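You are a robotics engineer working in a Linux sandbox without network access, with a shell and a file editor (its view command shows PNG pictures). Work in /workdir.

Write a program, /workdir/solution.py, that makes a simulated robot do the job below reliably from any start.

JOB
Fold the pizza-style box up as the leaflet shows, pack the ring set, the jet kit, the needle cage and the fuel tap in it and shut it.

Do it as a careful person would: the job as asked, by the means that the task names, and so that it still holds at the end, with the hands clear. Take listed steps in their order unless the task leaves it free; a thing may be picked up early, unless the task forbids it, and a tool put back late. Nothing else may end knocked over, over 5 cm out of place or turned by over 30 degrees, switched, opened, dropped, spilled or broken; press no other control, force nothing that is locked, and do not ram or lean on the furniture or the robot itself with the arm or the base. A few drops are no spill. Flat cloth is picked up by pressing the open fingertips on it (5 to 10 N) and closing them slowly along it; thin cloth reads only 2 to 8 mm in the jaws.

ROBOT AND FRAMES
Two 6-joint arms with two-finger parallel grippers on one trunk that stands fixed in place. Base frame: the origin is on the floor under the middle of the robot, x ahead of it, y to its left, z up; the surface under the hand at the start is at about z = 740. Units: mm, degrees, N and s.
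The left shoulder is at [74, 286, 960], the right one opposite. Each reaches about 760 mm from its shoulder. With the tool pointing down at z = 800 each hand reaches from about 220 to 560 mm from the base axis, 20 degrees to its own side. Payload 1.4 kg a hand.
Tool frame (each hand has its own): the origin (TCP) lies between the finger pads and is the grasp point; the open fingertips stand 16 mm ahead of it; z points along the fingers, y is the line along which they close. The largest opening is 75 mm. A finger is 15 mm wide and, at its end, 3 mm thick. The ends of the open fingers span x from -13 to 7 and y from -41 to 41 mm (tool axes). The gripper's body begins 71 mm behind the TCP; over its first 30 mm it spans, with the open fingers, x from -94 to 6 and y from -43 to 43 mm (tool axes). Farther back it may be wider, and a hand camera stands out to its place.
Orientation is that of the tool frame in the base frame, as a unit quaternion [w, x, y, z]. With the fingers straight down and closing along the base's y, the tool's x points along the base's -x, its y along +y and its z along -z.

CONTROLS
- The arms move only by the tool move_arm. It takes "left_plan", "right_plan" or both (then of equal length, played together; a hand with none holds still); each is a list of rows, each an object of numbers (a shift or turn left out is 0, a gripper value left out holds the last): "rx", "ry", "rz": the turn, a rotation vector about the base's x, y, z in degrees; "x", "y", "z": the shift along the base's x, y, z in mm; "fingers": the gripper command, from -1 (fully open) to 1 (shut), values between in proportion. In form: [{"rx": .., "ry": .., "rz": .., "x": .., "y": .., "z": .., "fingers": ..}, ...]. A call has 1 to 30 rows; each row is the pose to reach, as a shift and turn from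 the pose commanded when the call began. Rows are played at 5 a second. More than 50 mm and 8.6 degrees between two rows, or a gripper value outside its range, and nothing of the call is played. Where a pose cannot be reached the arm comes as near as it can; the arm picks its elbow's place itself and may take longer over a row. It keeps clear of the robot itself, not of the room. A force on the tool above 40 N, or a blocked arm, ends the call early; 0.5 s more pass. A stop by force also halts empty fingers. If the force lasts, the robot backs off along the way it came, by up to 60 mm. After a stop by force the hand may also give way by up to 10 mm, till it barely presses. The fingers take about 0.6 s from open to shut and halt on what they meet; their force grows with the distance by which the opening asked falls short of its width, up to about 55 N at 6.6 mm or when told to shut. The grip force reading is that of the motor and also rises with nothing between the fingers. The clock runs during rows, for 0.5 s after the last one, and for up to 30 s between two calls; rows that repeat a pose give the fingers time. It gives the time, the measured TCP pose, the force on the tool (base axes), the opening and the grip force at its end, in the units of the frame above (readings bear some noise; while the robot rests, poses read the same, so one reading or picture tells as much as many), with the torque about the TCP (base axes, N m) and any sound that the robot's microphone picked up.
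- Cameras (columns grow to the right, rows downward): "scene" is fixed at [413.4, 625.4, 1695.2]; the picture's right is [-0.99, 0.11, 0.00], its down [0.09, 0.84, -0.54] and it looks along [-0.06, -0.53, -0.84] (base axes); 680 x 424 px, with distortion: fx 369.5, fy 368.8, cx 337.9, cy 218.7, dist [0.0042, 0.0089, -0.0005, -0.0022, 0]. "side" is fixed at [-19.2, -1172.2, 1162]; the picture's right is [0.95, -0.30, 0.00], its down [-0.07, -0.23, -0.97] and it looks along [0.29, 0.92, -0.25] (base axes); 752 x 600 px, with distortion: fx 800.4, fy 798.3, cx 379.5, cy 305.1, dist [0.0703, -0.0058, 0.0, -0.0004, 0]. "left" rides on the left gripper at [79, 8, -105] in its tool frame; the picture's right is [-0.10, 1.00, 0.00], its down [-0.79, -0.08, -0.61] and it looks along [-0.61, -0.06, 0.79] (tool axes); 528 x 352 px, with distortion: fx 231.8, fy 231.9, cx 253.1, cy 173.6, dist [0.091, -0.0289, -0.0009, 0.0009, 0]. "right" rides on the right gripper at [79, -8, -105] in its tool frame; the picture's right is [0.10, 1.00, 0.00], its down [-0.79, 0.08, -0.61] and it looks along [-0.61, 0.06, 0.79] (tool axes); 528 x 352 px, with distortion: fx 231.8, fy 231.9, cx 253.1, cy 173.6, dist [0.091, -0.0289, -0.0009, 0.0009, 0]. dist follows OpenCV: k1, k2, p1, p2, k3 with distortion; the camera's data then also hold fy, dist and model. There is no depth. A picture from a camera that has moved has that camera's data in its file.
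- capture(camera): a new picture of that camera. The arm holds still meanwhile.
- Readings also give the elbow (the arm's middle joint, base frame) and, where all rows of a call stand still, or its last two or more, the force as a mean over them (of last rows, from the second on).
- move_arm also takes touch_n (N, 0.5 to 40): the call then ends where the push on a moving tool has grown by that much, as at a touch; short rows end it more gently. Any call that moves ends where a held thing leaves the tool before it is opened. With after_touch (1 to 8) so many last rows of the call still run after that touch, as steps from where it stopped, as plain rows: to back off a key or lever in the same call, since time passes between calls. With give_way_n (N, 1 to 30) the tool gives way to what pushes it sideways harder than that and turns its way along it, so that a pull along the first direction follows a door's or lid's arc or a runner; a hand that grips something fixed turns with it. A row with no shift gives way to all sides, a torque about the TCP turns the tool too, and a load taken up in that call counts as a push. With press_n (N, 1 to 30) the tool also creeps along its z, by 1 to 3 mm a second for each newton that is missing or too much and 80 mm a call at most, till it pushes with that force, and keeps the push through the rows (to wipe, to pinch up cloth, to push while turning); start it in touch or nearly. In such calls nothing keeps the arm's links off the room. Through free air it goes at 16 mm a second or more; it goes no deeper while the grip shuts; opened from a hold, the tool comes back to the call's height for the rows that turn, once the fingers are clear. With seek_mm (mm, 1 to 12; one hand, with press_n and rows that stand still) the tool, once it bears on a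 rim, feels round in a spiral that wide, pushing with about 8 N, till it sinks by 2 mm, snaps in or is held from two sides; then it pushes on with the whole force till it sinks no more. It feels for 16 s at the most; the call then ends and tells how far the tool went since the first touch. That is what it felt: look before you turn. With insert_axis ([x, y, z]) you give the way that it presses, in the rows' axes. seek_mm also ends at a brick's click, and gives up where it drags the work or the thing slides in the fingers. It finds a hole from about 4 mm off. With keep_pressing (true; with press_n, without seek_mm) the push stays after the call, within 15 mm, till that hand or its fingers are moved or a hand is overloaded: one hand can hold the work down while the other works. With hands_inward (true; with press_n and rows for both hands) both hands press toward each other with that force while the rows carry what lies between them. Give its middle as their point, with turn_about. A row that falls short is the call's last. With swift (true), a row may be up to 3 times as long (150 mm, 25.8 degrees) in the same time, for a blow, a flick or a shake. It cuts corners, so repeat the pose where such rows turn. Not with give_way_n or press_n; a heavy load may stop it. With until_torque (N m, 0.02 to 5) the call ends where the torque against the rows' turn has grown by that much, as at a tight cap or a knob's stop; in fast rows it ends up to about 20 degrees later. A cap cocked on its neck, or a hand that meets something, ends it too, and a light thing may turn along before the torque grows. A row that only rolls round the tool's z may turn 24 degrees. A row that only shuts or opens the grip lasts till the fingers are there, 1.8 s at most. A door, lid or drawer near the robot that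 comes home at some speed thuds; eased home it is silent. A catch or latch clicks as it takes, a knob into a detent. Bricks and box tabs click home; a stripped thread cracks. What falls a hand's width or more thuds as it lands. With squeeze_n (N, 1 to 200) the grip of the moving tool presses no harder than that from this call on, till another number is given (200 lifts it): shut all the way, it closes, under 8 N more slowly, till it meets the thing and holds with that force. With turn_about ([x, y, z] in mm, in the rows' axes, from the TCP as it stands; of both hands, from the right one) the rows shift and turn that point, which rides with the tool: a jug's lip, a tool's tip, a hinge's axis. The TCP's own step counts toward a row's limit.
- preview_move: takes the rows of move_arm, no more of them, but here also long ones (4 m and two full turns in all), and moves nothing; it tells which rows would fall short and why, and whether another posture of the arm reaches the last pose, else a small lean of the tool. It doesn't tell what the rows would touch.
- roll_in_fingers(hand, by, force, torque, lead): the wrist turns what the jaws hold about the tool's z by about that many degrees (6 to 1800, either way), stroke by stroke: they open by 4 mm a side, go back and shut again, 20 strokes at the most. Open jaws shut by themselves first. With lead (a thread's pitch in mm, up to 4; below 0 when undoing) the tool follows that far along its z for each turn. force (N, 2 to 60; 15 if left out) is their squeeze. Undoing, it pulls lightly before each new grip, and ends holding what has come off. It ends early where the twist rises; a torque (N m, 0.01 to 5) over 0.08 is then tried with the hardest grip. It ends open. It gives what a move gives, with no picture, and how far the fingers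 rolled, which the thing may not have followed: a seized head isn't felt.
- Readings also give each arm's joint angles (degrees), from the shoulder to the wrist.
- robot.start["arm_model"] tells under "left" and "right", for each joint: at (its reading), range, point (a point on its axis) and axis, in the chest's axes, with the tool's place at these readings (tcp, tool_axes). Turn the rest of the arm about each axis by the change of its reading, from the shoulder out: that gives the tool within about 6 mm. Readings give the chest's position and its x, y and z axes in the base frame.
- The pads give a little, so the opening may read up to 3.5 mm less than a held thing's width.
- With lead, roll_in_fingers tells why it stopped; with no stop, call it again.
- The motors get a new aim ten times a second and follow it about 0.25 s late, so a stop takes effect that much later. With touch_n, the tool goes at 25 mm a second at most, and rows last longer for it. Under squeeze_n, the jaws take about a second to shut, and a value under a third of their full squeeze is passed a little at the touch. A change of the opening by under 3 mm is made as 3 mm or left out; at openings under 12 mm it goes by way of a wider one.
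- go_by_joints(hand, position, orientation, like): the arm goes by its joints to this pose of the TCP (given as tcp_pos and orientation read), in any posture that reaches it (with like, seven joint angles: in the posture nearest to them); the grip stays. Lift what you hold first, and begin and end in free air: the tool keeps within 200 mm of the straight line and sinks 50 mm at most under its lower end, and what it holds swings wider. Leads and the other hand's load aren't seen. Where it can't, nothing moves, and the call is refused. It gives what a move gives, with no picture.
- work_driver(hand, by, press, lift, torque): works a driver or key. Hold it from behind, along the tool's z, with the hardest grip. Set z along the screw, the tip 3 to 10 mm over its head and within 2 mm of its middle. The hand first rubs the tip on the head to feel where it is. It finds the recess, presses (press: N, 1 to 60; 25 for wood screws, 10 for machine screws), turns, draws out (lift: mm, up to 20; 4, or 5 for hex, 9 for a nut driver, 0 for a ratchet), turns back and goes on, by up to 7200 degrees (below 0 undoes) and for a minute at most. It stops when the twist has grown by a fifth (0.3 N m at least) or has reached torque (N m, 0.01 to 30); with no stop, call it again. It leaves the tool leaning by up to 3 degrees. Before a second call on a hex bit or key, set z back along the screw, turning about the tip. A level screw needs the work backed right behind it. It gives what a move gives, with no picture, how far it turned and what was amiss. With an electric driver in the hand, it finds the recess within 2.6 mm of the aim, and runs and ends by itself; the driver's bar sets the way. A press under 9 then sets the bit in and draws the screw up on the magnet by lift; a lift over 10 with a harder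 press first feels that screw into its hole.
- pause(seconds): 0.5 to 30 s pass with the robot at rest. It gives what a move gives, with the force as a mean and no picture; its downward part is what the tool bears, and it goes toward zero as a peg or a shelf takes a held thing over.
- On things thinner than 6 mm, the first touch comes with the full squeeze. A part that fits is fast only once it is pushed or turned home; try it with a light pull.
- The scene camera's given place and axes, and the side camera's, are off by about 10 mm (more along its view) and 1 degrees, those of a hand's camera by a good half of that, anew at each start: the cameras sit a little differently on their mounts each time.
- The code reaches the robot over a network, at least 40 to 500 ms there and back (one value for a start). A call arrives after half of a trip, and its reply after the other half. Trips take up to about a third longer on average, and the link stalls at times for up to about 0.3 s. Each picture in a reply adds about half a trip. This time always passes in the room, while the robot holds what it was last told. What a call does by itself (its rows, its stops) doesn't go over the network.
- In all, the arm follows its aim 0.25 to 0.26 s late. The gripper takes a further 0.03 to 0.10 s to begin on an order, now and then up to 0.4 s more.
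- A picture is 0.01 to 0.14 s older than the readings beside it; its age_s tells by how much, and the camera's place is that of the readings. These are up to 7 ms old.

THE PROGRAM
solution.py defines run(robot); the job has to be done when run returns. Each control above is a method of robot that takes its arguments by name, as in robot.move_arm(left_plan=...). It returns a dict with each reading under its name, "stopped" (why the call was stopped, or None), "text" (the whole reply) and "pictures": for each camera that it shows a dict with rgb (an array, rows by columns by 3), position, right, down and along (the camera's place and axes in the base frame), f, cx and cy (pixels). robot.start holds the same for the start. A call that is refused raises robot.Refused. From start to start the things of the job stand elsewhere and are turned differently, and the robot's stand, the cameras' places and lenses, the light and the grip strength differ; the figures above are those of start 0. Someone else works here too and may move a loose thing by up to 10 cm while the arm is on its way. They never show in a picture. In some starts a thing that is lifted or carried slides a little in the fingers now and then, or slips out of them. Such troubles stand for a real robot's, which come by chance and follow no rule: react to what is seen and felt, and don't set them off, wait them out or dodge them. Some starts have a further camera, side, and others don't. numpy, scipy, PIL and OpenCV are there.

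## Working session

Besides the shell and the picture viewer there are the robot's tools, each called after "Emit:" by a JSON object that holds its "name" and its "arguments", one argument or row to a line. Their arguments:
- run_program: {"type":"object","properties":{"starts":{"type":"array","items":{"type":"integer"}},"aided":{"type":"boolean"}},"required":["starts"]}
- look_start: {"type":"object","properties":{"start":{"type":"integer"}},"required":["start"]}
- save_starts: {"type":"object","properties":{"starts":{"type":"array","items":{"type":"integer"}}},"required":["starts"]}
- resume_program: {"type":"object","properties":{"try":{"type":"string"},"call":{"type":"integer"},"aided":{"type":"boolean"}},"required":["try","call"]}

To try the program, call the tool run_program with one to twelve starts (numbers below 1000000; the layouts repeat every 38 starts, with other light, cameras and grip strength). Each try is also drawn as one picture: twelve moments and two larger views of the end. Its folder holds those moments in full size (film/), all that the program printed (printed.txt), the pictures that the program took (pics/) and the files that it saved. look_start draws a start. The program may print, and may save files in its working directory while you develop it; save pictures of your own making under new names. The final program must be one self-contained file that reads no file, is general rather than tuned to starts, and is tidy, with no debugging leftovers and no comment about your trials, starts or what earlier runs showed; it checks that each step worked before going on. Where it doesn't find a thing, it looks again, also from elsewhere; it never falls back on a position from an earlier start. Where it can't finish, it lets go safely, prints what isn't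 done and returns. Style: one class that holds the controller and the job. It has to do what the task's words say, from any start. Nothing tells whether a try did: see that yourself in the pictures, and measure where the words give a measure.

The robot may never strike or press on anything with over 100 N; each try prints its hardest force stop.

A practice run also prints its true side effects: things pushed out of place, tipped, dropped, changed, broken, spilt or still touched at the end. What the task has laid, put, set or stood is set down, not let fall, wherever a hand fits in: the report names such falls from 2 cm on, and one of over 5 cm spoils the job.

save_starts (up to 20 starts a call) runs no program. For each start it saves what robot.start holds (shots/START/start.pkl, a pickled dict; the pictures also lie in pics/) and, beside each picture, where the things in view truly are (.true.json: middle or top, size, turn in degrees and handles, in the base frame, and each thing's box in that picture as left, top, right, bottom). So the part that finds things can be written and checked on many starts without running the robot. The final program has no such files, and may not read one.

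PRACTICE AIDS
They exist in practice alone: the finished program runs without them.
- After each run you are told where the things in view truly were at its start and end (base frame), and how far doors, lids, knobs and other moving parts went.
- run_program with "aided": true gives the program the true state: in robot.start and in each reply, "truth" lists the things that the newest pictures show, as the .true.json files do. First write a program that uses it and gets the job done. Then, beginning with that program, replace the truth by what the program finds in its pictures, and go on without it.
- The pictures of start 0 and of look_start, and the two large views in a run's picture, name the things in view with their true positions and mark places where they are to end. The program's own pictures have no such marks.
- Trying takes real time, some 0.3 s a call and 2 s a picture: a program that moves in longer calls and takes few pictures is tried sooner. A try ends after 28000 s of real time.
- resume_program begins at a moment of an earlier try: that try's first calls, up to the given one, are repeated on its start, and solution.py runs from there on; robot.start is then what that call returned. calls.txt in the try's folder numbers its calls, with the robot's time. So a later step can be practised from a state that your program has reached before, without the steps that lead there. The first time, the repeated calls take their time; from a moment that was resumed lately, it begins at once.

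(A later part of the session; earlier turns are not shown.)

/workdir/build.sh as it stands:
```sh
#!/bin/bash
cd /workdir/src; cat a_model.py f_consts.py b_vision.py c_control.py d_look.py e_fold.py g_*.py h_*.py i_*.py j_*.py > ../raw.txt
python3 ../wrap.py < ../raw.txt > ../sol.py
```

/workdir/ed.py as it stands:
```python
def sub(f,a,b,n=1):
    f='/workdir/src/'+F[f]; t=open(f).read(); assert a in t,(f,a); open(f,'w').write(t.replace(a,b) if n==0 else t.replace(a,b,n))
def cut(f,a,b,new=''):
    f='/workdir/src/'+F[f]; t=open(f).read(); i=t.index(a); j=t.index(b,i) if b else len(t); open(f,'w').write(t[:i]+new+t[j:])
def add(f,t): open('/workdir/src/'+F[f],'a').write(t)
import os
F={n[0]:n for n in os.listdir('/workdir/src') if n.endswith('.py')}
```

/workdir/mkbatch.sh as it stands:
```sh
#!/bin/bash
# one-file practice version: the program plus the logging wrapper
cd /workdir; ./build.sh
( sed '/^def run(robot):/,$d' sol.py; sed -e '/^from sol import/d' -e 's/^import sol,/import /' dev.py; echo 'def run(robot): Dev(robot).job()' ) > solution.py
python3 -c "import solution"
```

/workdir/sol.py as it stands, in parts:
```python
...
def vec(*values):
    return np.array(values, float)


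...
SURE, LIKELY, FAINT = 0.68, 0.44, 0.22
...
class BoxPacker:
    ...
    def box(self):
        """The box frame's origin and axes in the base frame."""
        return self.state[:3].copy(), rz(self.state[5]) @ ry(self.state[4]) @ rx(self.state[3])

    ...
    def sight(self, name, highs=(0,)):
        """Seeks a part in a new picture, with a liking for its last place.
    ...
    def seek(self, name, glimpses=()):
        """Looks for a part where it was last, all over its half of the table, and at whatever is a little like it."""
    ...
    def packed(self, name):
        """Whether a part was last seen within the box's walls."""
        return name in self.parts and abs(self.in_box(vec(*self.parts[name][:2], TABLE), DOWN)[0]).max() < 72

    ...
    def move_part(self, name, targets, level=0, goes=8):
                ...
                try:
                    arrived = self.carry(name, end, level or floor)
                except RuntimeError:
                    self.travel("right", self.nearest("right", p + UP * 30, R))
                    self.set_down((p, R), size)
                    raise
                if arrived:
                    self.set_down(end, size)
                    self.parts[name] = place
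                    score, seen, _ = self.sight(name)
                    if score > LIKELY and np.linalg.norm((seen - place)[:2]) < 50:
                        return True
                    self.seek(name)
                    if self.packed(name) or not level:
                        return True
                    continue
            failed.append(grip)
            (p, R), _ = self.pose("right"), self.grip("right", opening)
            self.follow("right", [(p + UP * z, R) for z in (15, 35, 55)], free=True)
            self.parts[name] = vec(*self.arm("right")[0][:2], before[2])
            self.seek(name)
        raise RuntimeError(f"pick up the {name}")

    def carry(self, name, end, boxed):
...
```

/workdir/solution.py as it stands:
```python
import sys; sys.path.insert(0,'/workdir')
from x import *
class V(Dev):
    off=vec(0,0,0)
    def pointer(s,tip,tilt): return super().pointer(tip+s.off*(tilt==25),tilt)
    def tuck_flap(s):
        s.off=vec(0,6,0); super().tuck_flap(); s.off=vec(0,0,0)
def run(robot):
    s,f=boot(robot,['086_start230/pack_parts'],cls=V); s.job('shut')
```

```bash
cd /workdir; python3 - <<'E'
from ed import *
sub('i','''                    self.parts[name] = place
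                    score, seen, _ = self.sight(name)
                    if score > LIKELY and np.linalg.norm((seen - place)[:2]) < 50:
                        return True
                    self.seek(name)
                    if self.packed(name) or not level:
                        return True
                    continue
''','''                    self.parts[name] = place
                    if self.lies_well(name):
                        return True
                    self.seek(name)
                    if not level:
                        return True
                    continue
''')
sub('i','''        raise RuntimeError(f"pick up the {name}")
''','''        if level and self.packed(name):
            return True
        raise RuntimeError(f"pick up the {name}")

    def lies_well(self, name):
        """Whether a part is seen where it was set down and, in the box, not so far ahead that the flap lands on it."""
        score, seen, _ = self.sight(name)
        if score < FAINT:
            return False
        across, back, _ = vec(*(seen - self.parts[name])[:2], 0) @ self.box()[1]
        return np.hypot(across, back) < 50 and not (self.packed(name) and score > SURE and back < -6)
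''')
E
./build.sh; grep -n "def box" -A6 sol.py; grep -n "def in_box" -A8 sol.py; diff raw.txt sol.py | head -150
```

```text
146:def box_distance(points, low, high):
147-    """Signed distance of points from an upright block."""
148-    d = np.maximum(low - points, points - high)
149-    return np.linalg.norm(np.maximum(d, 0), axis=-1) + np.minimum(d.max(-1), 0)
150-
151-
152-def body_gap(hand, q, width):
--
550:    def box(self):
551-        """The box frame's origin and axes in the base frame."""
552-        return self.state[:3].copy(), rz(self.state[5]) @ ry(self.state[4]) @ rx(self.state[3])
553-
554-    def angles(self):
555-        return {name: self.state[i] for name, i in ANGLE.items()}
556-
567:    def in_box(self, p, R):
568-        """A pose of the base frame in the box frame."""
569-        origin, axes = self.box()
570-        return (p - origin) @ axes, axes.T @ R
571-
572-    def inland(self, p):
573-        """How far a place in the box frame lies beyond the table's near edge."""
574-        origin, axes = self.box()
575-        return (origin + axes @ p)[0] - self.table[0]
252c252,253
< SPOTS = ((320, -340), (240, -430), (205, -290), (480, -380), (620, -220), (470, -140), (310, -140), (230, -150), (400, 20))
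---
> SPOTS = ((320, -340), (240, -430), (205, -290), (480, -380), (620, -220), (470, -140), (310, -140),
>          (230, -150), (400, 20))
384c385,386
<     grid = [np.r_[CAMERA_AXES[hand] @ d, 0, 0, 0] for d in product(*[np.arange(-12, 13, step) for step in (1.5, 1.5, 4)])]
---
>     grid = [np.r_[CAMERA_AXES[hand] @ d, 0, 0, 0]
>             for d in product(*[np.arange(-12, 13, step) for step in (1.5, 1.5, 4)])]
404c406,407
<     shapes = [np.vstack([(6, 24, -70), FINGER_OUTLINE, (-58, 0, -40), (6, 0, -70)]) * (1, s, 1) + (0, s * width / 2, 0) for s in (-1, 1)]
---
>     shapes = [np.vstack([(6, 24, -70), FINGER_OUTLINE, (-58, 0, -40), (6, 0, -70)]) * (1, s, 1) + (0, s * width / 2, 0)
>               for s in (-1, 1)]
439c442,443
<     return cv2.filter2D(field.astype(np.float32), -1, mask.astype(np.float32), anchor=(0, 0), borderType=cv2.BORDER_CONSTANT)
---
>     return cv2.filter2D(field.astype(np.float32), -1, mask.astype(np.float32), anchor=(0, 0),
>                         borderType=cv2.BORDER_CONSTANT)
478c482,483
<         inner, outer = (0.4 + 0.1 * own + 0.5 * shaded - 1.4 * plain) * shown, (1.0 * plain - 0.5 * own - 0.5 * shaded) * shown
---
>         inner = (0.4 + 0.1 * own + 0.5 * shaded - 1.4 * plain) * shown
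>         outer = (1.0 * plain - 0.5 * own - 0.5 * shaded) * shown
502c507,508
< DOUBT = np.r_[30, 30, 0.3, 0.05, 0.05, 8, np.tile([1.2, 1.5, 1.5, 2.5, 2.5, 2.5, 2, 2, 2], 2), np.full(len(CREASES), 0.2)]
---
> DOUBT = np.r_[30, 30, 0.3, 0.05, 0.05, 8, np.tile([1.2, 1.5, 1.5, 2.5, 2.5, 2.5, 2, 2, 2], 2),
>               np.full(len(CREASES), 0.2)]
627c633,634
<             n = 1 + int(max(max(np.linalg.norm(shift) / 49, np.linalg.norm(rot) / 8.5) for _, _, shift, rot in moves.values()))
---
>             n = 1 + int(max(max(np.linalg.norm(shift) / 49, np.linalg.norm(rot) / 8.5)
>                             for _, _, shift, rot in moves.values()))
637c644,645
<                     row = dict(zip(("x", "y", "z", "rx", "ry", "rz"), np.r_[step[h][0] - p0, turn_of(step[h][1] @ R0.T)].tolist()))
---
>                     row = dict(zip(("x", "y", "z", "rx", "ry", "rz"),
>                                    np.r_[step[h][0] - p0, turn_of(step[h][1] @ R0.T)].tolist()))
652c660,661
<             self.doubt(ERRORS[h][:6], np.sqrt(0.003 * moved + 0.0001 * moved ** 2) + np.minimum(moved, 0.3) * vec(2, 2, 2, 4, 4, 4) / 10)
---
>             self.doubt(ERRORS[h][:6], np.sqrt(0.003 * moved + 0.0001 * moved ** 2)
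>                        + np.minimum(moved, 0.3) * vec(2, 2, 2, 4, 4, 4) / 10)
727c736,737
<                 (shift, R), corner = self.in_box(vec(*place[:2], TABLE), rz(place[2])), vec(*PARTS[name][0]) * (0.5, 0.5, 1)
---
>                 shift, R = self.in_box(vec(*place[:2], TABLE), rz(place[2]))
>                 corner = vec(*PARTS[name][0]) * (0.5, 0.5, 1)
742c752,753
<         for gap, z, touch in ((gaps, own[:, 2], touched[:, None]), (hand_distance(rims, width) - CARD / 2, rims[:, 2], rim_touched)):
---
>         for gap, z, touch in ((gaps, own[:, 2], touched[:, None]),
>                               (hand_distance(rims, width) - CARD / 2, rims[:, 2], rim_touched)):
849c860,861
<         outward, points = np.cross(way, Rs[:, :, 2]), np.einsum("nij,nj->ni", Rs, np.insert(EDGE_AT, 2, CARD / 2, 1)) + ts
---
>         outward = np.cross(way, Rs[:, :, 2])
>         points = np.einsum("nij,nj->ni", Rs, np.insert(EDGE_AT, 2, CARD / 2, 1)) + ts
858c870,871
<         from_above, cut_shows = ((c - points) * Rs[:, :, 2]).sum(1) > 0, (((c - points) * outward).sum(1) > 0) & (kind != GROOVE)
---
>         from_above = ((c - points) * Rs[:, :, 2]).sum(1) > 0
>         cut_shows = (((c - points) * outward).sum(1) > 0) & (kind != GROOVE)
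891c904,905
<             sides, middle = (np.mean([strip(light, groove, s * np.maximum(3 * scale, 2), (-4, -2, 0, 2, 4)) for s in ss], (0, 3)) for ss in ((-1, 1), (-0.3, 0, 0.3)))
---
>             sides, middle = (np.mean([strip(light, groove, s * np.maximum(3 * scale, 2), (-4, -2, 0, 2, 4))
>                                       for s in ss], (0, 3)) for ss in ((-1, 1), (-0.3, 0, 0.3)))
894,895c908,911
<             inner, middle, outer = (strip(light, dashed, s * (0.8 * thick + 1) - thick, range(-6, 7)) for s in (-1, 0, 1))
<             values[dashed] += (np.clip(np.minimum(inner, outer) - middle, 0, 1).mean(2) + abs(middle[..., 2:] - middle[..., :-2]).mean(2)) / 0.135
---
>             inner, middle, outer = (strip(light, dashed, s * (0.8 * thick + 1) - thick, range(-6, 7))
>                                     for s in (-1, 0, 1))
>             values[dashed] += (np.clip(np.minimum(inner, outer) - middle, 0, 1).mean(2)
>                                + abs(middle[..., 2:] - middle[..., :-2]).mean(2)) / 0.135
907c923,924
<         u, ground = project(pic, points, R, c), c + (points - c) * ((TABLE - c[2]) / np.minimum(points[:, 2:] - c[2], -0.01))
---
>         u = project(pic, points, R, c)
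>         ground = c + (points - c) * ((TABLE - c[2]) / np.minimum(points[:, 2:] - c[2], -0.01))
917c934,935
<         (r, g, b), (_, tones, hidden, *_) = np.moveaxis(cv2.GaussianBlur(pic["rgb"].astype(np.float32), (0, 0), 0.6), -1, 0), self.view(hand, pic)
---
>         r, g, b = np.moveaxis(cv2.GaussianBlur(pic["rgb"].astype(np.float32), (0, 0), 0.6), -1, 0)
>         _, tones, hidden, *_ = self.view(hand, pic)
1008c1026,1027
<         self.doubt(list(ANGLE.values()), [3 * (angle > 10 and not (self.locked and name in FRONT + SIDES)) for name, angle in self.angles().items()])
---
>         self.doubt(list(ANGLE.values()), [3 * (angle > 10 and not (self.locked and name in FRONT + SIDES))
>                                           for name, angle in self.angles().items()])
1087c1106,1107
<                 sightings = {name: max((find_part(view, name, self.table) for view in views), key=lambda s: s[1]) for name in PARTS}
---
>                 sightings = {name: max((find_part(view, name, self.table) for view in views), key=lambda s: s[1])
>                              for name in PARTS}
1117c1137,1138
<         other &= cv2.dilate(cv2.morphologyEx(other, cv2.MORPH_OPEN, np.ones((13, 19), np.uint8)), np.ones((7, 9), np.uint8))
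---
>         other &= cv2.dilate(cv2.morphologyEx(other, cv2.MORPH_OPEN, np.ones((13, 19), np.uint8)),
>                             np.ones((7, 9), np.uint8))
1120c1141,1142
<         self.leaflet = np.array([(x + 0.45 * h, y, TABLE + h) for x, y in foot if y > self.table[1] for h in range(0, 271, 30)]).reshape(-1, 3)
---
>         self.leaflet = np.array([(x + 0.45 * h, y, TABLE + h) for x, y in foot if y > self.table[1]
>                                  for h in range(0, 271, 30)]).reshape(-1, 3)
1171c1193,1194
<                 add(score / 2 - abs(grip[1]) / 15, path[0], vec(0, 0, -8, 0, 0, 0), partial(self.hold_wall, hand, wall, grip))
---
>                 add(score / 2 - abs(grip[1]) / 15, path[0], vec(0, 0, -8, 0, 0, 0),
>                     partial(self.hold_wall, hand, wall, grip))
1177c1200,1201
<                 add(score / 2 - cost - abs(spot[1]) / 40, path[0], np.r_[-UP * HOLD, tip], partial(self.hold_down, hand, vec(*spot), R))
---
>                 add(score / 2 - cost - abs(spot[1]) / 40, path[0], np.r_[-UP * HOLD, tip],
>                     partial(self.hold_down, hand, vec(*spot), R))
1223c1247,1248
<         heights, forces = np.arange(height - 6, 0, -5), [*np.arange(0, min(force, 4), 1.3), *np.arange(4, force, 4), force]
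---
>         heights = np.arange(height - 6, 0, -5)
>         forces = [*np.arange(0, min(force, 4), 1.3), *np.arange(4, force, 4), force]
1296c1321,1322
<             self.follow(hand, [self.ear_grip(name, flip, 89, a, lean) for a in np.linspace(end, rest, 2 + int(abs(end - rest) / 8))[1:]])
---
>             self.follow(hand, [self.ear_grip(name, flip, 89, a, lean)
>                                for a in np.linspace(end, rest, 2 + int(abs(end - rest) / 8))[1:]])
1298c1324,1325
<             self.follow(hand, [(p + UP * z, R) for z in (0, 0, 0, 15, 35, 55)], [0, 26], np.zeros(6), free=True, squeeze_n=200)
---
>             self.follow(hand, [(p + UP * z, R) for z in (0, 0, 0, 15, 35, 55)], [0, 26], np.zeros(6), free=True,
>                         squeeze_n=200)
1331c1358,1359
<                 obstacles = [self.obstacles({}, [n for n in NAMES if name in lineage(n)]), self.obstacles(dict.fromkeys(CREASES, 0))]
---
>                 obstacles = [self.obstacles({}, [n for n in NAMES if name in lineage(n)]),
>                              self.obstacles(dict.fromkeys(CREASES, 0))]
1368c1396,1397
<             return vec(strip * cos(b) + reach * cos(a) + 1.5 * sin(a), strip * sin(b) + reach * sin(a) - 1.5 * cos(a) - 1.5)
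---
>             return vec(strip * cos(b) + reach * cos(a) + 1.5 * sin(a),
>                        strip * sin(b) + reach * sin(a) - 1.5 * cos(a) - 1.5)
1446,1448c1475,1480
<                 self.follow(hand, down + [poses[1]] * 2, [widths[0]] * len(down) + [widths[1] - 2], loads + [loads[-1] + inward], rest=0)
<                 first = [np.r_[-UP * PRESS, tip + (0, flip * widths[1] * y, 0)] + inward for y in (style[3] if flat else (0.45, 0.45))]
<                 self.follow(hand, [poses[1]] * len(first) + poses[2:], 0, first + [load + inward for load in press[1:]], rest=0, squeeze_n=16)
---
>                 self.follow(hand, down + [poses[1]] * 2, [widths[0]] * len(down) + [widths[1] - 2],
>                             loads + [loads[-1] + inward], rest=0)
```

```bash
cd /workdir; cat dev.py; cat sim.py
```

```text
from sol import *
import sol,pickle,time,json,inspect,copy
Unfinished=RuntimeError
np.set_printoptions(precision=1,suppress=True,linewidth=200)
SH={'left side':'LS','right side':'RS','left front ear':'LFE','right front ear':'RFE','left back ear':'LBE','right back ear':'RBE','front wall':'FW','wall top':'WT','inner wall':'IW','back wall':'BW','lid':'LID','left lid wing':'LW','right lid wing':'RW','lid flap':'FL'}
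def log(*a):
    with open('log.txt','a') as f: print(' '.join(' '.join(map(str,a)).split()).replace('[ ','['),file=f)
class Spy:
    def __init__(s,r): s.r=r; s.n=0; s.start=r.start; s.Refused=r.Refused; s.truth={}; s.take(r.start)
    def take(s,rep):
        s.now={t['name']:t for t in rep.get('truth',[])}; s.truth.update(s.now); return rep
    def __getattr__(s,k):
        def f(**kw):
            s.n+=1; return s.take(getattr(s.r,k)(**kw))
        return f
def outline(s,name,pic,sc=2):
    im=cv2.resize(pic['rgb'],None,fx=sc,fy=sc,interpolation=cv2.INTER_CUBIC); R,c,_=s.camera(name); A,S=s.panels()
    for P,Rp,t in zip(OUTLINES,A,S):
        Q=np.vstack([np.linspace(a,b,max(2,int(np.linalg.norm(a-b)/2))) for a,b in zip(P,np.roll(P,-1,0))])
        X=np.c_[Q,np.full(len(Q),3.*(((c-t)@Rp)[2]>1.5))]@Rp.T+t; vis=cast(A,S,c,X)[1]>.985
        for u in project(pic,X[vis&(((X-c)@R)[:,2]>20)],R,c).clip(-999,2000): cv2.circle(im,tuple(int(v) for v in ((u+.5)*sc-.5)*16),8,(255,0,0),-1,cv2.LINE_AA,4)
    return im[...,::-1]
def caller(): return next((f.function for f in inspect.stack(0)[2:] if f.function not in('follow','go','play','steer','look','fit','approach','gauge')),'')
def slim(r): return {k:v for k,v in r.items() if k not in('pictures','truth')}
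class Dev(BoxPacker):
    aid=False
    def __init__(s,robot):
        super().__init__(Spy(robot)); s.old={}; log('start',time.strftime('%H:%M:%S'))
    def tang(s,t=None):
        t=s.robot.truth if t is None else t; return {k:t['pizza-style box '+k]['now'] for k in SH if 'pizza-style box '+k in t}
    def tbox(s):
        b=s.robot.truth.get('pizza-style box'); return b and vec(*b['centre'][:2],b['yaw'])
    def usetruth(s):
        s.state[PLACE]=s.tbox(); s.cov[PLACE]=0; s.cov[:,PLACE]=0; s.cov[PLACE,PLACE]=.5
        for k,v in s.tang(s.robot.now).items(): s.expect(k,v,.5)
    def status(s):
        b=s.robot.truth.get('pizza-style box'); t=s.tang(); ch={k:v for k,v in t.items() if abs(v-s.old.get(k,0))>1.4}; s.old.update(ch); out='|'
        if b and abs(s.tbox()-s.old.get('box',0)).max()>1.5: s.old['box']=s.tbox(); out+=f" {b['centre'][0]:.0f} {b['centre'][1]:.0f} {b['yaw']:.0f}"
        if b and b['tilt']: out+=' t%d'%b['tilt']
        for k in PARTS:
            if k in s.robot.now:
                v=vec(*s.robot.now[k]['centre'],s.robot.now[k]['yaw'],s.robot.now[k]['tilt'])
                if k in s.old and abs(v-s.old[k]).max()>2.5: out+=f' {k[:4]}{v.round()}'.replace('. ',' ').replace('.]',']')
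                if k not in s.old or abs(v-s.old[k]).max()>2.5: s.old[k]=v
        return out+' '+' '.join(f'{SH[k]}={v:.0f}' for k,v in ch.items())
    def play(s,paths,*a,**k):
        tag=caller(); ok=super().play(paths,*a,**k); L=s.reply; msg=f"{s.robot.n} {L['t']:.0f}s {tag}"; B=s.box()[1]
        for h in paths:
            p,R=s.pose(h); g,G=s.pose(h,s.aim[h]); msg+=f" {h[0]}:{p.round()} e{(p-g).round()} a{turn_of(R@G.T).round()} F{(vec(*L[h+'_force'])@B).round()} w{L[h+'_width']:.0f}/{L[h+'_finger_force']:.0f} D{np.linalg.norm(s.sent[h][0]-s.reading(h)[0]):.0f}".replace('. ',' ').replace('.]',']').replace('-0 ','0 ').replace('-0]','0]')
        extra=[l[:130] for l in L['text'].split('\n') if not l.startswith(('t:','left_','right_','chest','left joints allow','head pan','right joints allow','stops so far'))]
        log(msg,s.status(),extra or ''); return ok
    def sight(s,name,*a):
        r=super().sight(name,*a); log('sight',name,round(float(r[0]),2),None if r[1] is None else r[1].round(),r[2]); return r
    def gauge(s,hand,shares):
        r=super().gauge(hand,shares); log('GO',*shares,round(sum(s.angles()[n] for n in shares))); return r
    def capture(s,name):
        pic=super().capture(name); s.shot=s.robot.n
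        if name in HANDS: pickle.dump(dict(name=name,tag=caller(),pic=pic,me=s.dump(),reply=slim(s.reply),box=s.tbox(),ang=s.tang(s.robot.now),truth=s.robot.now,known=s.robot.truth),open(f'look{s.robot.n:03d}.pkl','wb'))
        return pic
    def locate(s,name,pic,*a,**k):
        if s.aid: s.usetruth()
        before=s.pose(name)[0]; r=super().locate(name,pic,*a,**k); t=s.tang(s.robot.now); be=None if s.tbox() is None else s.state[PLACE]-s.tbox()
        log(s.robot.n,' look',name[0],f'{s.fitted:.2f}','' if r else 'LOST','d',(s.pose(name)[0]-before).round(),*(['boxerr',be.round()] if be is not None and abs(be/(5,5,1.5)).max()>1 else []),*[f'{SH[k]}~{s.angles()[k]:.0f}({v:.0f})' for k,v in t.items() if abs(v-s.angles()[k])>3.5],s.status())
        cv2.imwrite(f'look{s.robot.n:03d}.jpg',outline(s,name,pic,1.5)); return r
    def choose(s,options,what):
        o=super().choose(options,what)
        if what=='see the box': s.fitted=o[2]
        if what not in('see the box','find a place for the box'): log('  choose',what,len(options),round(max(x[0] for x in options),1),*[np.round(x[0]) if isinstance(x,tuple) and np.ndim(x[0])==1 else x[:3] if isinstance(x,tuple) else round(x) if isinstance(x,float) else x for x in [*o,*getattr(o[0],'args',[])[1:2]] if isinstance(x,(str,float,int,tuple))])
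        return o
    def dump(s): return copy.deepcopy({k:v for k,v in s.__dict__.items() if k not in('robot','reply')})
    def mark(s,name):
        pickle.dump((s.dump(),s.robot.n,s.robot.truth,slim(s.reply)),open(f'{name}.pkl','wb')); log('MARK',name,'call',s.robot.n,f"{s.reply['t']:.0f}s",time.strftime('%H:%M:%S'),s.tbox(),*[f'{SH[k]}={v:.0f}' for k,v in s.tang().items() if abs(v)>2])
    def load_me(s,d):
        s.__dict__.update(copy.deepcopy(d))
        if len(s.state)==50: k=np.r_[0:24,36:50]; s.state=s.state[k]; s.cov=s.cov[np.ix_(k,k)]; s.leaflet=np.zeros((0,3))
    def restore(s,f):
        d,s.robot.n,t,s.reply=pickle.load(open('/workdir/runs/'+f+'.pkl','rb')); s.load_me(d); s.robot.truth={**t,**s.robot.truth}
    def relook(s,f):
        d=pickle.load(open('/workdir/runs/'+f+'.pkl','rb')); s.load_me(d['me']); s.reply=d['reply']; s.robot.n=int(f[-3:]); s.robot.truth={**d['truth'],**s.robot.truth}; s.robot.now=d['truth']; s.locate(d['name'],d['pic'])
    def snap(s,*cams):
        for c in cams:
            pic=s.capture(c); keep=s.state.copy(),s.cov.copy(); s.usetruth(); cv2.imwrite(f'look{s.robot.n:03d}.jpg',outline(s,c,pic,1.5) if c in HANDS else pic['rgb'][...,::-1]); s.state,s.cov=keep
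    def attempt(s,*actions):
        import traceback
        try:
            for f in actions: f()
            s.mark(f.__name__); s.ok=getattr(s,'ok',[])+[f.__name__]; return True
        except Unfinished as e: log('FAIL',f.__name__,e)
        except Exception: log('CRASH',traceback.format_exc())
        return False
    def job(s,first=None,last=None):
        on=first is None
        for f in s.steps().values():
            on=on or f.__name__==first
            if on and not (s.attempt(f) or s.attempt(s.search,f)): log('END FAIL',f.__name__); s.attempt(s.retire); return
            if f.__name__==last: return log('END ok')
        s.attempt(s.retire); log('END ok')
"""kinematic stand-in for the robot: checks that the planning code runs"""
from dev import *
import glob
class Fake:
    class Refused(Exception): pass
    def __init__(s,n):
        s.start=pickle.load(open(f'/workdir/shots/{n}/start.pkl','rb')); s.start['truth']=[t for f in glob.glob(f'/workdir/shots/{n}/pics/*.true.json') for t in json.load(open(f))['things']]; s.t=0; s.lay=n
class Dry(Dev):
    aid=False; held=3
    def play(s,paths,widths={},loads={},rest=1,**k):
        tag=caller(); s.reply=dict(s.reply); s.robot.r.t+=.8+.2*(rest+max(map(len,paths.values()))); s.reply['t']=s.robot.r.t; s.locked=s.locked or tag=='seat_front'
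        for h,P in paths.items():
            jump=abs(np.diff([s.aim[h],*P],axis=0)).max()
            p,R=forward(h,P[-1])[:2]; s.aim[h]=P[-1]; s.reply[h+'_tcp_pos']=p; s.reply[h+'_orientation']=np.roll(Rotation.from_matrix(R).as_quat(),1)
            if widths.get(h) is not None and tag!='set_down': s.reply[h+'_width']=min(75,np.ravel(widths[h])[-1])
            if h in loads: s.load[h]=np.atleast_2d(loads[h])[-1]
            m=min((np.minimum(q-LIMITS[:,0],LIMITS[:,1]-q)).min() for q in P); g=min(gap_between(balls(h,q),balls(OTHER[h],s.aim[OTHER[h]])) for q in P); O=s.obstacles(); clr=min(s.clearance(h,q,s.width(h),O) for q in P[:-2] or P)
            log(f'{s.robot.r.t:.0f}',tag,h,len(P),s.pose(h)[0].round(),P[-1].round(),'room',round(m),'gap',round(g),'clr',round(clr),'jump',round(jump),'!!'*bool(m<0 or g<15 or jump>30 or tag=='travel' and clr<0))
        return True
    def look(s,*a,**k): s.robot.r.t+=1; return True
    def gauge(s,*a): pass
    def fold_flat(s,name,goal,*a):
        if name=="wall top": s.state[ANGLE[name]]=12
        try: super().fold_flat(name,goal,*a)
        except Unfinished as e:
            if 'reach' in str(e): raise
    def expect(s,n,a,sp): super().expect(n,a+5*(n in STRADDLE or 'ear' in n)*(sp>6),sp)
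    def grip(s,h,w,*a):
        s.reply[h+'_width']=max(w,s.held if caller()=='move_part' else 3); return s.width(h)
    def plan_move(s,*a):
        p=super().plan_move(*a); s.held=p and p[1]; return p
    def sight(s,n,*a): return .9,s.parts[n].copy(),0
    def survey(s):
        s.spread(STANCES[1]); s.load_tab()
    def load_tab(s):
        import os; f=f'/workdir/v/tab{s.robot.r.lay}.pkl'
        s.state[PLACE]=s.tbox(); T=s.robot.truth; s.parts={k:vec(*T[k]['centre'][:2],T[k]['yaw']) for k in PARTS}
        if os.path.exists(f): d=pickle.load(open(f,'rb')); s.table,s.leaflet=d['table'],d['leaflet']
        else: s.table=vec(260 if s.robot.r.lay==29 else 200,min(-400,min(p[1] for p in s.parts.values())-90))
        s.room=d['room'] if os.path.exists(f) and 'room' in d else grid(s.table+45,(700,0),15).reshape(-1,2)
    def snap(s,*a): pass
    trial_sight=trial_over=snap
    def mark(s,n): log('MARK',n,s.state[PLACE],round(s.robot.r.t))
def one(n):
    import os; os.makedirs(f'/tmp/d{n}',exist_ok=True); os.chdir(f'/tmp/d{n}'); open('log.txt','w'); t=time.time(); s=Dry(Fake(n)); s.job()
    L=open('log.txt').read().split('\n'); M=[l for l in L if l.startswith('MARK')]
    return f"{n} {time.time()-t:.0f}s {M[-1] if M else ''} {[l[-400:] for l in L if l.startswith('END')]} !!={[' '.join(l.split()[1:3])+' '+l[l.index('room'):-3] for l in L if l.endswith('!!')][:4]}"
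if __name__=='__main__':
    import sys; from multiprocessing import Pool
    with Pool(2) as p:
        for r in p.imap(one,list(map(int,sys.argv[1:]))): print(r,flush=True)
```

```bash
cd /workdir; OMP_NUM_THREADS=1 timeout 570 python3 sim.py $(seq 0 37) 2>&1 | cut -c1-170
```

```text
0 23s MARK retire [380. 10. -8.] 647 ['END ok'] !!=[]
1 23s MARK retire [380. 10. -8.] 641 ['END ok'] !!=[]
2 23s MARK retire [380. 10. -8.] 648 ['END ok'] !!=[]
3 23s MARK retire [380. 10. -8.] 639 ['END ok'] !!=[]
4 20s MARK retire [380. 10. -8.] 622 ['END ok'] !!=[]
5 22s MARK retire [380. 10. -8.] 660 ['END ok'] !!=[]
6 26s MARK retire [380. 10. -8.] 666 ['END ok'] !!=[]
7 23s MARK retire [380. 10. -8.] 616 ['END ok'] !!=[]
8 22s MARK retire [380. 10. -8.] 642 ['END ok'] !!=[]
9 22s MARK retire [380. 10. -8.] 648 ['END ok'] !!=[]
10 23s MARK retire [380. 10. -8.] 673 ['END ok'] !!=[]
11 22s MARK retire [380. 10. -8.] 636 ['END ok'] !!=[]
12 25s MARK retire [380. 10. -8.] 650 ['END ok'] !!=[]
13 27s MARK retire [380. 10. -8.] 639 ['END ok'] !!=[]
14 25s MARK retire [380. 10. -8.] 637 ['END ok'] !!=[]
15 24s MARK retire [420. 3.8 -8. ] 705 ['END ok'] !!=[]
16 27s MARK retire [350. 14.6 -8. ] 666 ['END ok'] !!=[]
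17 25s MARK retire [380. 10. -8.] 691 ['END ok'] !!=[]
18 25s MARK retire [380. 10. -8.] 643 ['END ok'] !!=[]
19 25s MARK retire [380. 10. -8.] 637 ['END ok'] !!=[]
20 23s MARK retire [380. 10. -8.] 637 ['END ok'] !!=[]
21 23s MARK retire [380. 10. -8.] 652 ['END ok'] !!=[]
22 22s MARK retire [380. 10. -8.] 644 ['END ok'] !!=[]
23 23s MARK retire [380. 10. -8.] 669 ['END ok'] !!=[]
24 20s MARK retire [380. 10. -8.] 650 ['END ok'] !!=[]
25 20s MARK retire [380. 10. -8.] 642 ['END ok'] !!=[]
26 24s MARK retire [380. 10. -8.] 650 ['END ok'] !!=[]
27 25s MARK retire [380. 10. -8.] 653 ['END ok'] !!=[]
28 24s MARK retire [380. 10. -8.] 624 ['END ok'] !!=[]
29 26s MARK retire [380. 10. -8.] 659 ['END ok'] !!=[]
30 26s MARK retire [380. 10. -8.] 694 ['END ok'] !!=[]
31 25s MARK retire [380. 10. -8.] 649 ['END ok'] !!=[]
32 25s MARK retire [380. 10. -8.] 660 ['END ok'] !!=[]
33 24s MARK retire [380. 10. -8.] 633 ['END ok'] !!=[]
34 25s MARK retire [380. 10. -8.] 642 ['END ok'] !!=[]
35 26s MARK retire [380. 10. -8.] 643 ['END ok'] !!=[]
36 25s MARK retire [380. 10. -8.] 638 ['END ok'] !!=[]
37 23s MARK retire [385. 9.2 -8. ] 655 ['END ok'] !!=[]
```

```bash
cd /workdir; ./mkbatch.sh; cp sol.py ref_sol.py; tail -3 solution.py
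```

```text
            if f.__name__==last: return log('END ok')
        s.attempt(s.retire); log('END ok')
def run(robot): Dev(robot).job()
```

Emit:
{"name": "run_program", "arguments": {
  "starts": [331,332,333,334,335,336,337,338,339,340,304,307],
  "aided": true
}}

```text
start 331: the program ran to its end; ended at 1037 s after 468 calls; force stops 2, the hardest at 40 N; side effects: none; picture: runs/089_start331/film.png
truly, at the start (base frame, mm): pizza-style box middle [443.0, 231.0, 741.0], turned 21.0 degrees; ring set middle [357.0, -229.0, 749.0], turned -23.0 degrees; pizza-style box inside top [442.0, 233.0, 743.0], turned 21.0 degrees; jet kit middle [413.0, -109.0, 750.0], turned -15.0 degrees; needle cage middle [390.0, -30.0, 750.0], turned -164.0 degrees; fuel tap middle [527.0, -161.0, 750.0], turned -135.0 degrees; pizza-style box left side middle [339.0, 190.0, 741.0], turned to 0.0 degrees (shut 90.0, open 0.0); pizza-style box left front ear middle [382.0, 81.0, 741.0], turned to -0.0 degrees (shut 90.0, open 0.0); pizza-style box left back ear middle [297.0, 298.0, 741.0], turned to 0.0 degrees (shut 90.0, open 0.0); pizza-style box front wall middle [485.0, 123.0, 741.0], turned to -0.0 degrees (shut 90.0, open 0.0); pizza-style box inner wall middle [505.0, 71.0, 741.0], turned to 0.0 degrees (shut 90.0, open 0.0); pizza-style box wall top middle [495.0, 97.0, 741.0], turned to -0.0 degrees (shut 90.0, open 0.0); pizza-style box back wall middle [400.0, 339.0, 741.0], turned to -0.0 degrees (shut 90.0, open 0.0); pizza-style box left lid wing middle [264.0, 409.0, 741.0], turned to 0.0 degrees (shut 90.0, open 0.0); pizza-style box right side middle [546.0, 271.0, 741.0], turned to 0.0 degrees (shut 90.0, open 0.0); pizza-style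 box right front ear middle [589.0, 162.0, 741.0], turned to -0.0 degrees (shut 90.0, open 0.0)
truly, at the end (base frame, mm): pizza-style box middle [374.0, -50.0, 741.0], turned -10.0 degrees; ring set middle [353.0, 3.0, 752.0], turned -100.0 degrees; pizza-style box inside top [374.0, -48.0, 743.0], turned -10.0 degrees; jet kit middle [335.0, -77.0, 753.0], turned 80.0 degrees; needle cage middle [419.0, -9.0, 753.0], turned -101.0 degrees; fuel tap middle [404.0, -79.0, 753.0], turned -100.0 degrees; pizza-style box lid flap middle [407.0, 132.0, 945.0], turned to 76.3 degrees (shut 90.0, open 0.0); pizza-style box left lid wing middle [320.0, 110.0, 865.0], turned to 90.1 degrees (shut 90.0, open 0.0); pizza-style box lid middle [403.0, 111.0, 854.0], turned to 20.4 degrees (shut 90.0, open 0.0); pizza-style box wall top middle [358.0, -137.0, 791.0], turned to 85.4 degrees (shut 90.0, open 0.0); pizza-style box front wall middle [358.0, -140.0, 766.0], turned to 89.4 degrees (shut 90.0, open 0.0); pizza-style box left front ear middle [301.0, -126.0, 767.0], turned to 89.6 degrees (shut 90.0, open 0.0); pizza-style box inner wall middle [359.0, -133.0, 767.0], turned to 93.7 degrees (shut 90.0, open 0.0); pizza-style box right front ear middle [415.0, -147.0, 767.0], turned to 89.6 degrees (shut 90.0, open 0.0); pizza-style box right lid wing middle [485.0, 80.0, 865.0], turned to 76.5 degrees (shut 90.0, open 0.0); pizza-style box left back ear middle [331.0, 47.0, 766.0], turned to 91.0 degrees (shut 90.0, open 0.0)
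truly, parts that move: pizza-style box left side turns from 90 (shut) to 0 (open) degrees: 0 at the start, 0 to 138.8 on the way, 89 at the end; pizza-style box left front ear turns from 90 (shut) to 0 (open) degrees: -0 at the start, -8.4 to 143 on the way, 89.6 at the end; pizza-style box left back ear turns from 90 (shut) to 0 (open) degrees: 0 at the start, -8.4 to 165.8 on the way, 91 at the end; pizza-style box front wall turns from 90 (shut) to 0 (open) degrees: -0 at the start, -0.2 to 93.1 on the way, 89.4 at the end; pizza-style box inner wall turns from 90 (shut) to 0 (open) degrees: 0 at the start, -0.2 to 123.8 on the way, 93.7 at the end; pizza-style box wall top turns from 90 (shut) to 0 (open) degrees: -0 at the start, -0.1 to 91.2 on the way, 85.4 at the end; pizza-style box back wall turns from 90 (shut) to 0 (open) degrees: -0 at the start, -0.8 to 90.7 on the way, 44.5 at the end; pizza-style box left lid wing turns from 90 (shut) to 0 (open) degrees: 0 at the start, 0 to 166.3 on the way, 90.1 at the end

start 332: the program ran to its end; ended at 800 s after 359 calls; force stops 1, the hardest at 40 N; side effects: none; picture: runs/089_start332/film.png
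truly, at the start (base frame, mm): pizza-style box middle [395.0, 23.0, 741.0], turned 34.0 degrees; ring set middle [308.0, -173.0, 749.0], turned 47.0 degrees; pizza-style box inside top [394.0, 24.0, 743.0], turned 34.0 degrees; jet kit middle [265.0, -308.0, 750.0], turned 24.0 degrees; needle cage middle [445.0, -413.0, 750.0], turned 78.0 degrees; fuel tap middle [383.0, -278.0, 750.0], turned 82.0 degrees; pizza-style box left side middle [303.0, -40.0, 741.0], turned to 0.0 degrees (shut 90.0, open 0.0); pizza-style box left back ear middle [238.0, 56.0, 741.0], turned to 0.0 degrees (shut 90.0, open 0.0); pizza-style box back wall middle [329.0, 119.0, 741.0], turned to -0.0 degrees (shut 90.0, open 0.0); pizza-style box left front ear middle [369.0, -137.0, 741.0], turned to -0.0 degrees (shut 90.0, open 0.0); pizza-style box left lid wing middle [182.0, 157.0, 741.0], turned to 0.0 degrees (shut 90.0, open 0.0); pizza-style box front wall middle [460.0, -74.0, 741.0], turned to -0.0 degrees (shut 90.0, open 0.0); pizza-style box lid middle [267.0, 211.0, 741.0], turned to 0.0 degrees (shut 90.0, open 0.0); pizza-style box wall top middle [476.0, -97.0, 741.0], turned to -0.0 degrees (shut 90.0, open 0.0); pizza-style box right side middle [487.0, 85.0, 741.0], turned to 0.0 degrees (shut 90.0, open 0.0); pizza-style box right back ear middle [422.0, 181.0, 741.0], turned to 0.0 degrees (shut 90.0, open 0.0)
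truly, at the end (base frame, mm): pizza-style box middle [370.0, 5.0, 741.0], turned -8.0 degrees; ring set middle [347.0, 54.0, 752.0], turned 81.0 degrees; jet kit middle [331.0, -13.0, 753.0], turned 82.0 degrees; needle cage middle [414.0, 48.0, 753.0], turned 82.0 degrees; fuel tap middle [402.0, -17.0, 753.0], turned 82.0 degrees; pizza-style box left back ear middle [324.0, 101.0, 766.0], turned to 89.5 degrees (shut 90.0, open 0.0); pizza-style box back wall middle [383.0, 97.0, 766.0], turned to 88.5 degrees (shut 90.0, open 0.0); pizza-style box wall top middle [358.0, -83.0, 791.0], turned to 89.9 degrees (shut 90.0, open 0.0); pizza-style box front wall middle [358.0, -86.0, 766.0], turned to 89.4 degrees (shut 90.0, open 0.0); pizza-style box left front ear middle [301.0, -75.0, 766.0], turned to 89.6 degrees (shut 90.0, open 0.0); pizza-style box inner wall middle [359.0, -79.0, 766.0], turned to 89.3 degrees (shut 90.0, open 0.0); pizza-style box lid flap middle [359.0, -75.0, 764.0], turned to 86.2 degrees (shut 90.0, open 0.0); pizza-style box right front ear middle [415.0, -90.0, 766.0], turned to 89.6 degrees (shut 90.0, open 0.0); pizza-style box right back ear middle [441.0, 85.0, 766.0], turned to 89.5 degrees (shut 90.0, open 0.0); pizza-style box left lid wing middle [289.0, 20.0, 768.0], turned to 87.9 degrees (shut 90.0, open 0.0); pizza-style box left side middle [284.0, 17.0, 766.0], turned to 89.5 degrees (shut 90.0, open 0.0)
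truly, parts that move: pizza-style box left side turns from 90 (shut) to 0 (open) degrees: 0 at the start, 0 to 141.5 on the way, 89.5 at the end; pizza-style box left back ear turns from 90 (shut) to 0 (open) degrees: 0 at the start, -14.2 to 164.8 on the way, 89.5 at the end; pizza-style box back wall turns from 90 (shut) to 0 (open) degrees: -0 at the start, -1.3 to 90.5 on the way, 88.5 at the end; pizza-style box left front ear turns from 90 (shut) to 0 (open) degrees: -0 at the start, -14.2 to 142.4 on the way, 89.6 at the end; pizza-style box left lid wing turns from 90 (shut) to 0 (open) degrees: 0 at the start, 0 to 166.3 on the way, 87.9 at the end; pizza-style box front wall turns from 90 (shut) to 0 (open) degrees: -0 at the start, -0.2 to 90.7 on the way, 89.4 at the end; pizza-style box lid turns from 90 (shut) to 0 (open) degrees: 0 at the start, -1.2 to 93.7 on the way, 93.7 at the end; pizza-style box wall top turns from 90 (shut) to 0 (open) degrees: -0 at the start, -0.1 to 91.5 on the way, 89.9 at the end

start 333: the program ran to its end; ended at 829 s after 389 calls; force stops 0; side effects: none; picture: runs/089_start333/film.png
truly, at the start (base frame, mm): pizza-style box middle [494.0, -43.0, 741.0], turned 3.0 degrees; ring set middle [413.0, -322.0, 749.0], turned -163.0 degrees; pizza-style box inside top [494.0, -41.0, 743.0], turned 3.0 degrees; jet kit middle [313.0, -286.0, 750.0], turned 80.0 degrees; needle cage middle [304.0, -51.0, 750.0], turned 165.0 degrees; fuel tap middle [502.0, -378.0, 750.0], turned 47.0 degrees; pizza-style box left side middle [383.0, -48.0, 741.0], turned to 0.0 degrees (shut 90.0, open 0.0); pizza-style box left back ear middle [377.0, 67.0, 741.0], turned to 0.0 degrees (shut 90.0,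 open 0.0); pizza-style box left front ear middle [389.0, -166.0, 741.0], turned to -0.0 degrees (shut 90.0, open 0.0); pizza-style box left lid wing middle [381.0, 182.0, 741.0], turned to 0.0 degrees (shut 90.0, open 0.0); pizza-style box back wall middle [488.0, 73.0, 741.0], turned to -0.0 degrees (shut 90.0, open 0.0); pizza-style box front wall middle [500.0, -159.0, 741.0], turned to -0.0 degrees (shut 90.0, open 0.0); pizza-style box wall top middle [501.0, -187.0, 741.0], turned to -0.0 degrees (shut 90.0, open 0.0); pizza-style box lid middle [483.0, 184.0, 741.0], turned to 0.0 degrees (shut 90.0, open 0.0); pizza-style box inner wall middle [503.0, -214.0, 741.0], turned to 0.0 degrees (shut 90.0, open 0.0); pizza-style box right side middle [605.0, -37.0, 741.0], turned to 0.0 degrees (shut 90.0, open 0.0)
truly, at the end (base frame, mm): pizza-style box middle [374.0, 8.0, 741.0], turned -8.0 degrees; pizza-style box inside top [375.0, 9.0, 743.0], turned -8.0 degrees; jet kit middle [338.0, -14.0, 753.0], turned 83.0 degrees; needle cage middle [420.0, 49.0, 753.0], turned -99.0 degrees; fuel tap middle [404.0, -23.0, 753.0], turned 81.0 degrees; pizza-style box left back ear middle [329.0, 104.0, 766.0], turned to 89.6 degrees (shut 90.0, open 0.0); pizza-style box back wall middle [388.0, 99.0, 766.0], turned to 87.5 degrees (shut 90.0, open 0.0); pizza-style box wall top middle [362.0, -80.0, 791.0], turned to 89.9 degrees (shut 90.0, open 0.0); pizza-style box front wall middle [361.0, -83.0, 766.0], turned to 89.4 degrees (shut 90.0, open 0.0); pizza-style box left front ear middle [305.0, -72.0, 766.0], turned to 89.6 degrees (shut 90.0, open 0.0); pizza-style box inner wall middle [362.0, -76.0, 766.0], turned to 89.2 degrees (shut 90.0, open 0.0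); pizza-style box lid flap middle [363.0, -72.0, 770.0], turned to 86.9 degrees (shut 90.0, open 0.0); pizza-style box right front ear middle [419.0, -88.0, 766.0], turned to 89.6 degrees (shut 90.0, open 0.0); pizza-style box right back ear middle [446.0, 87.0, 766.0], turned to 89.4 degrees (shut 90.0, open 0.0); pizza-style box left lid wing middle [294.0, 23.0, 771.0], turned to 89.1 degrees (shut 90.0, open 0.0); pizza-style box left side middle [289.0, 20.0, 766.0], turned to 89.6 degrees (shut 90.0, open 0.0)
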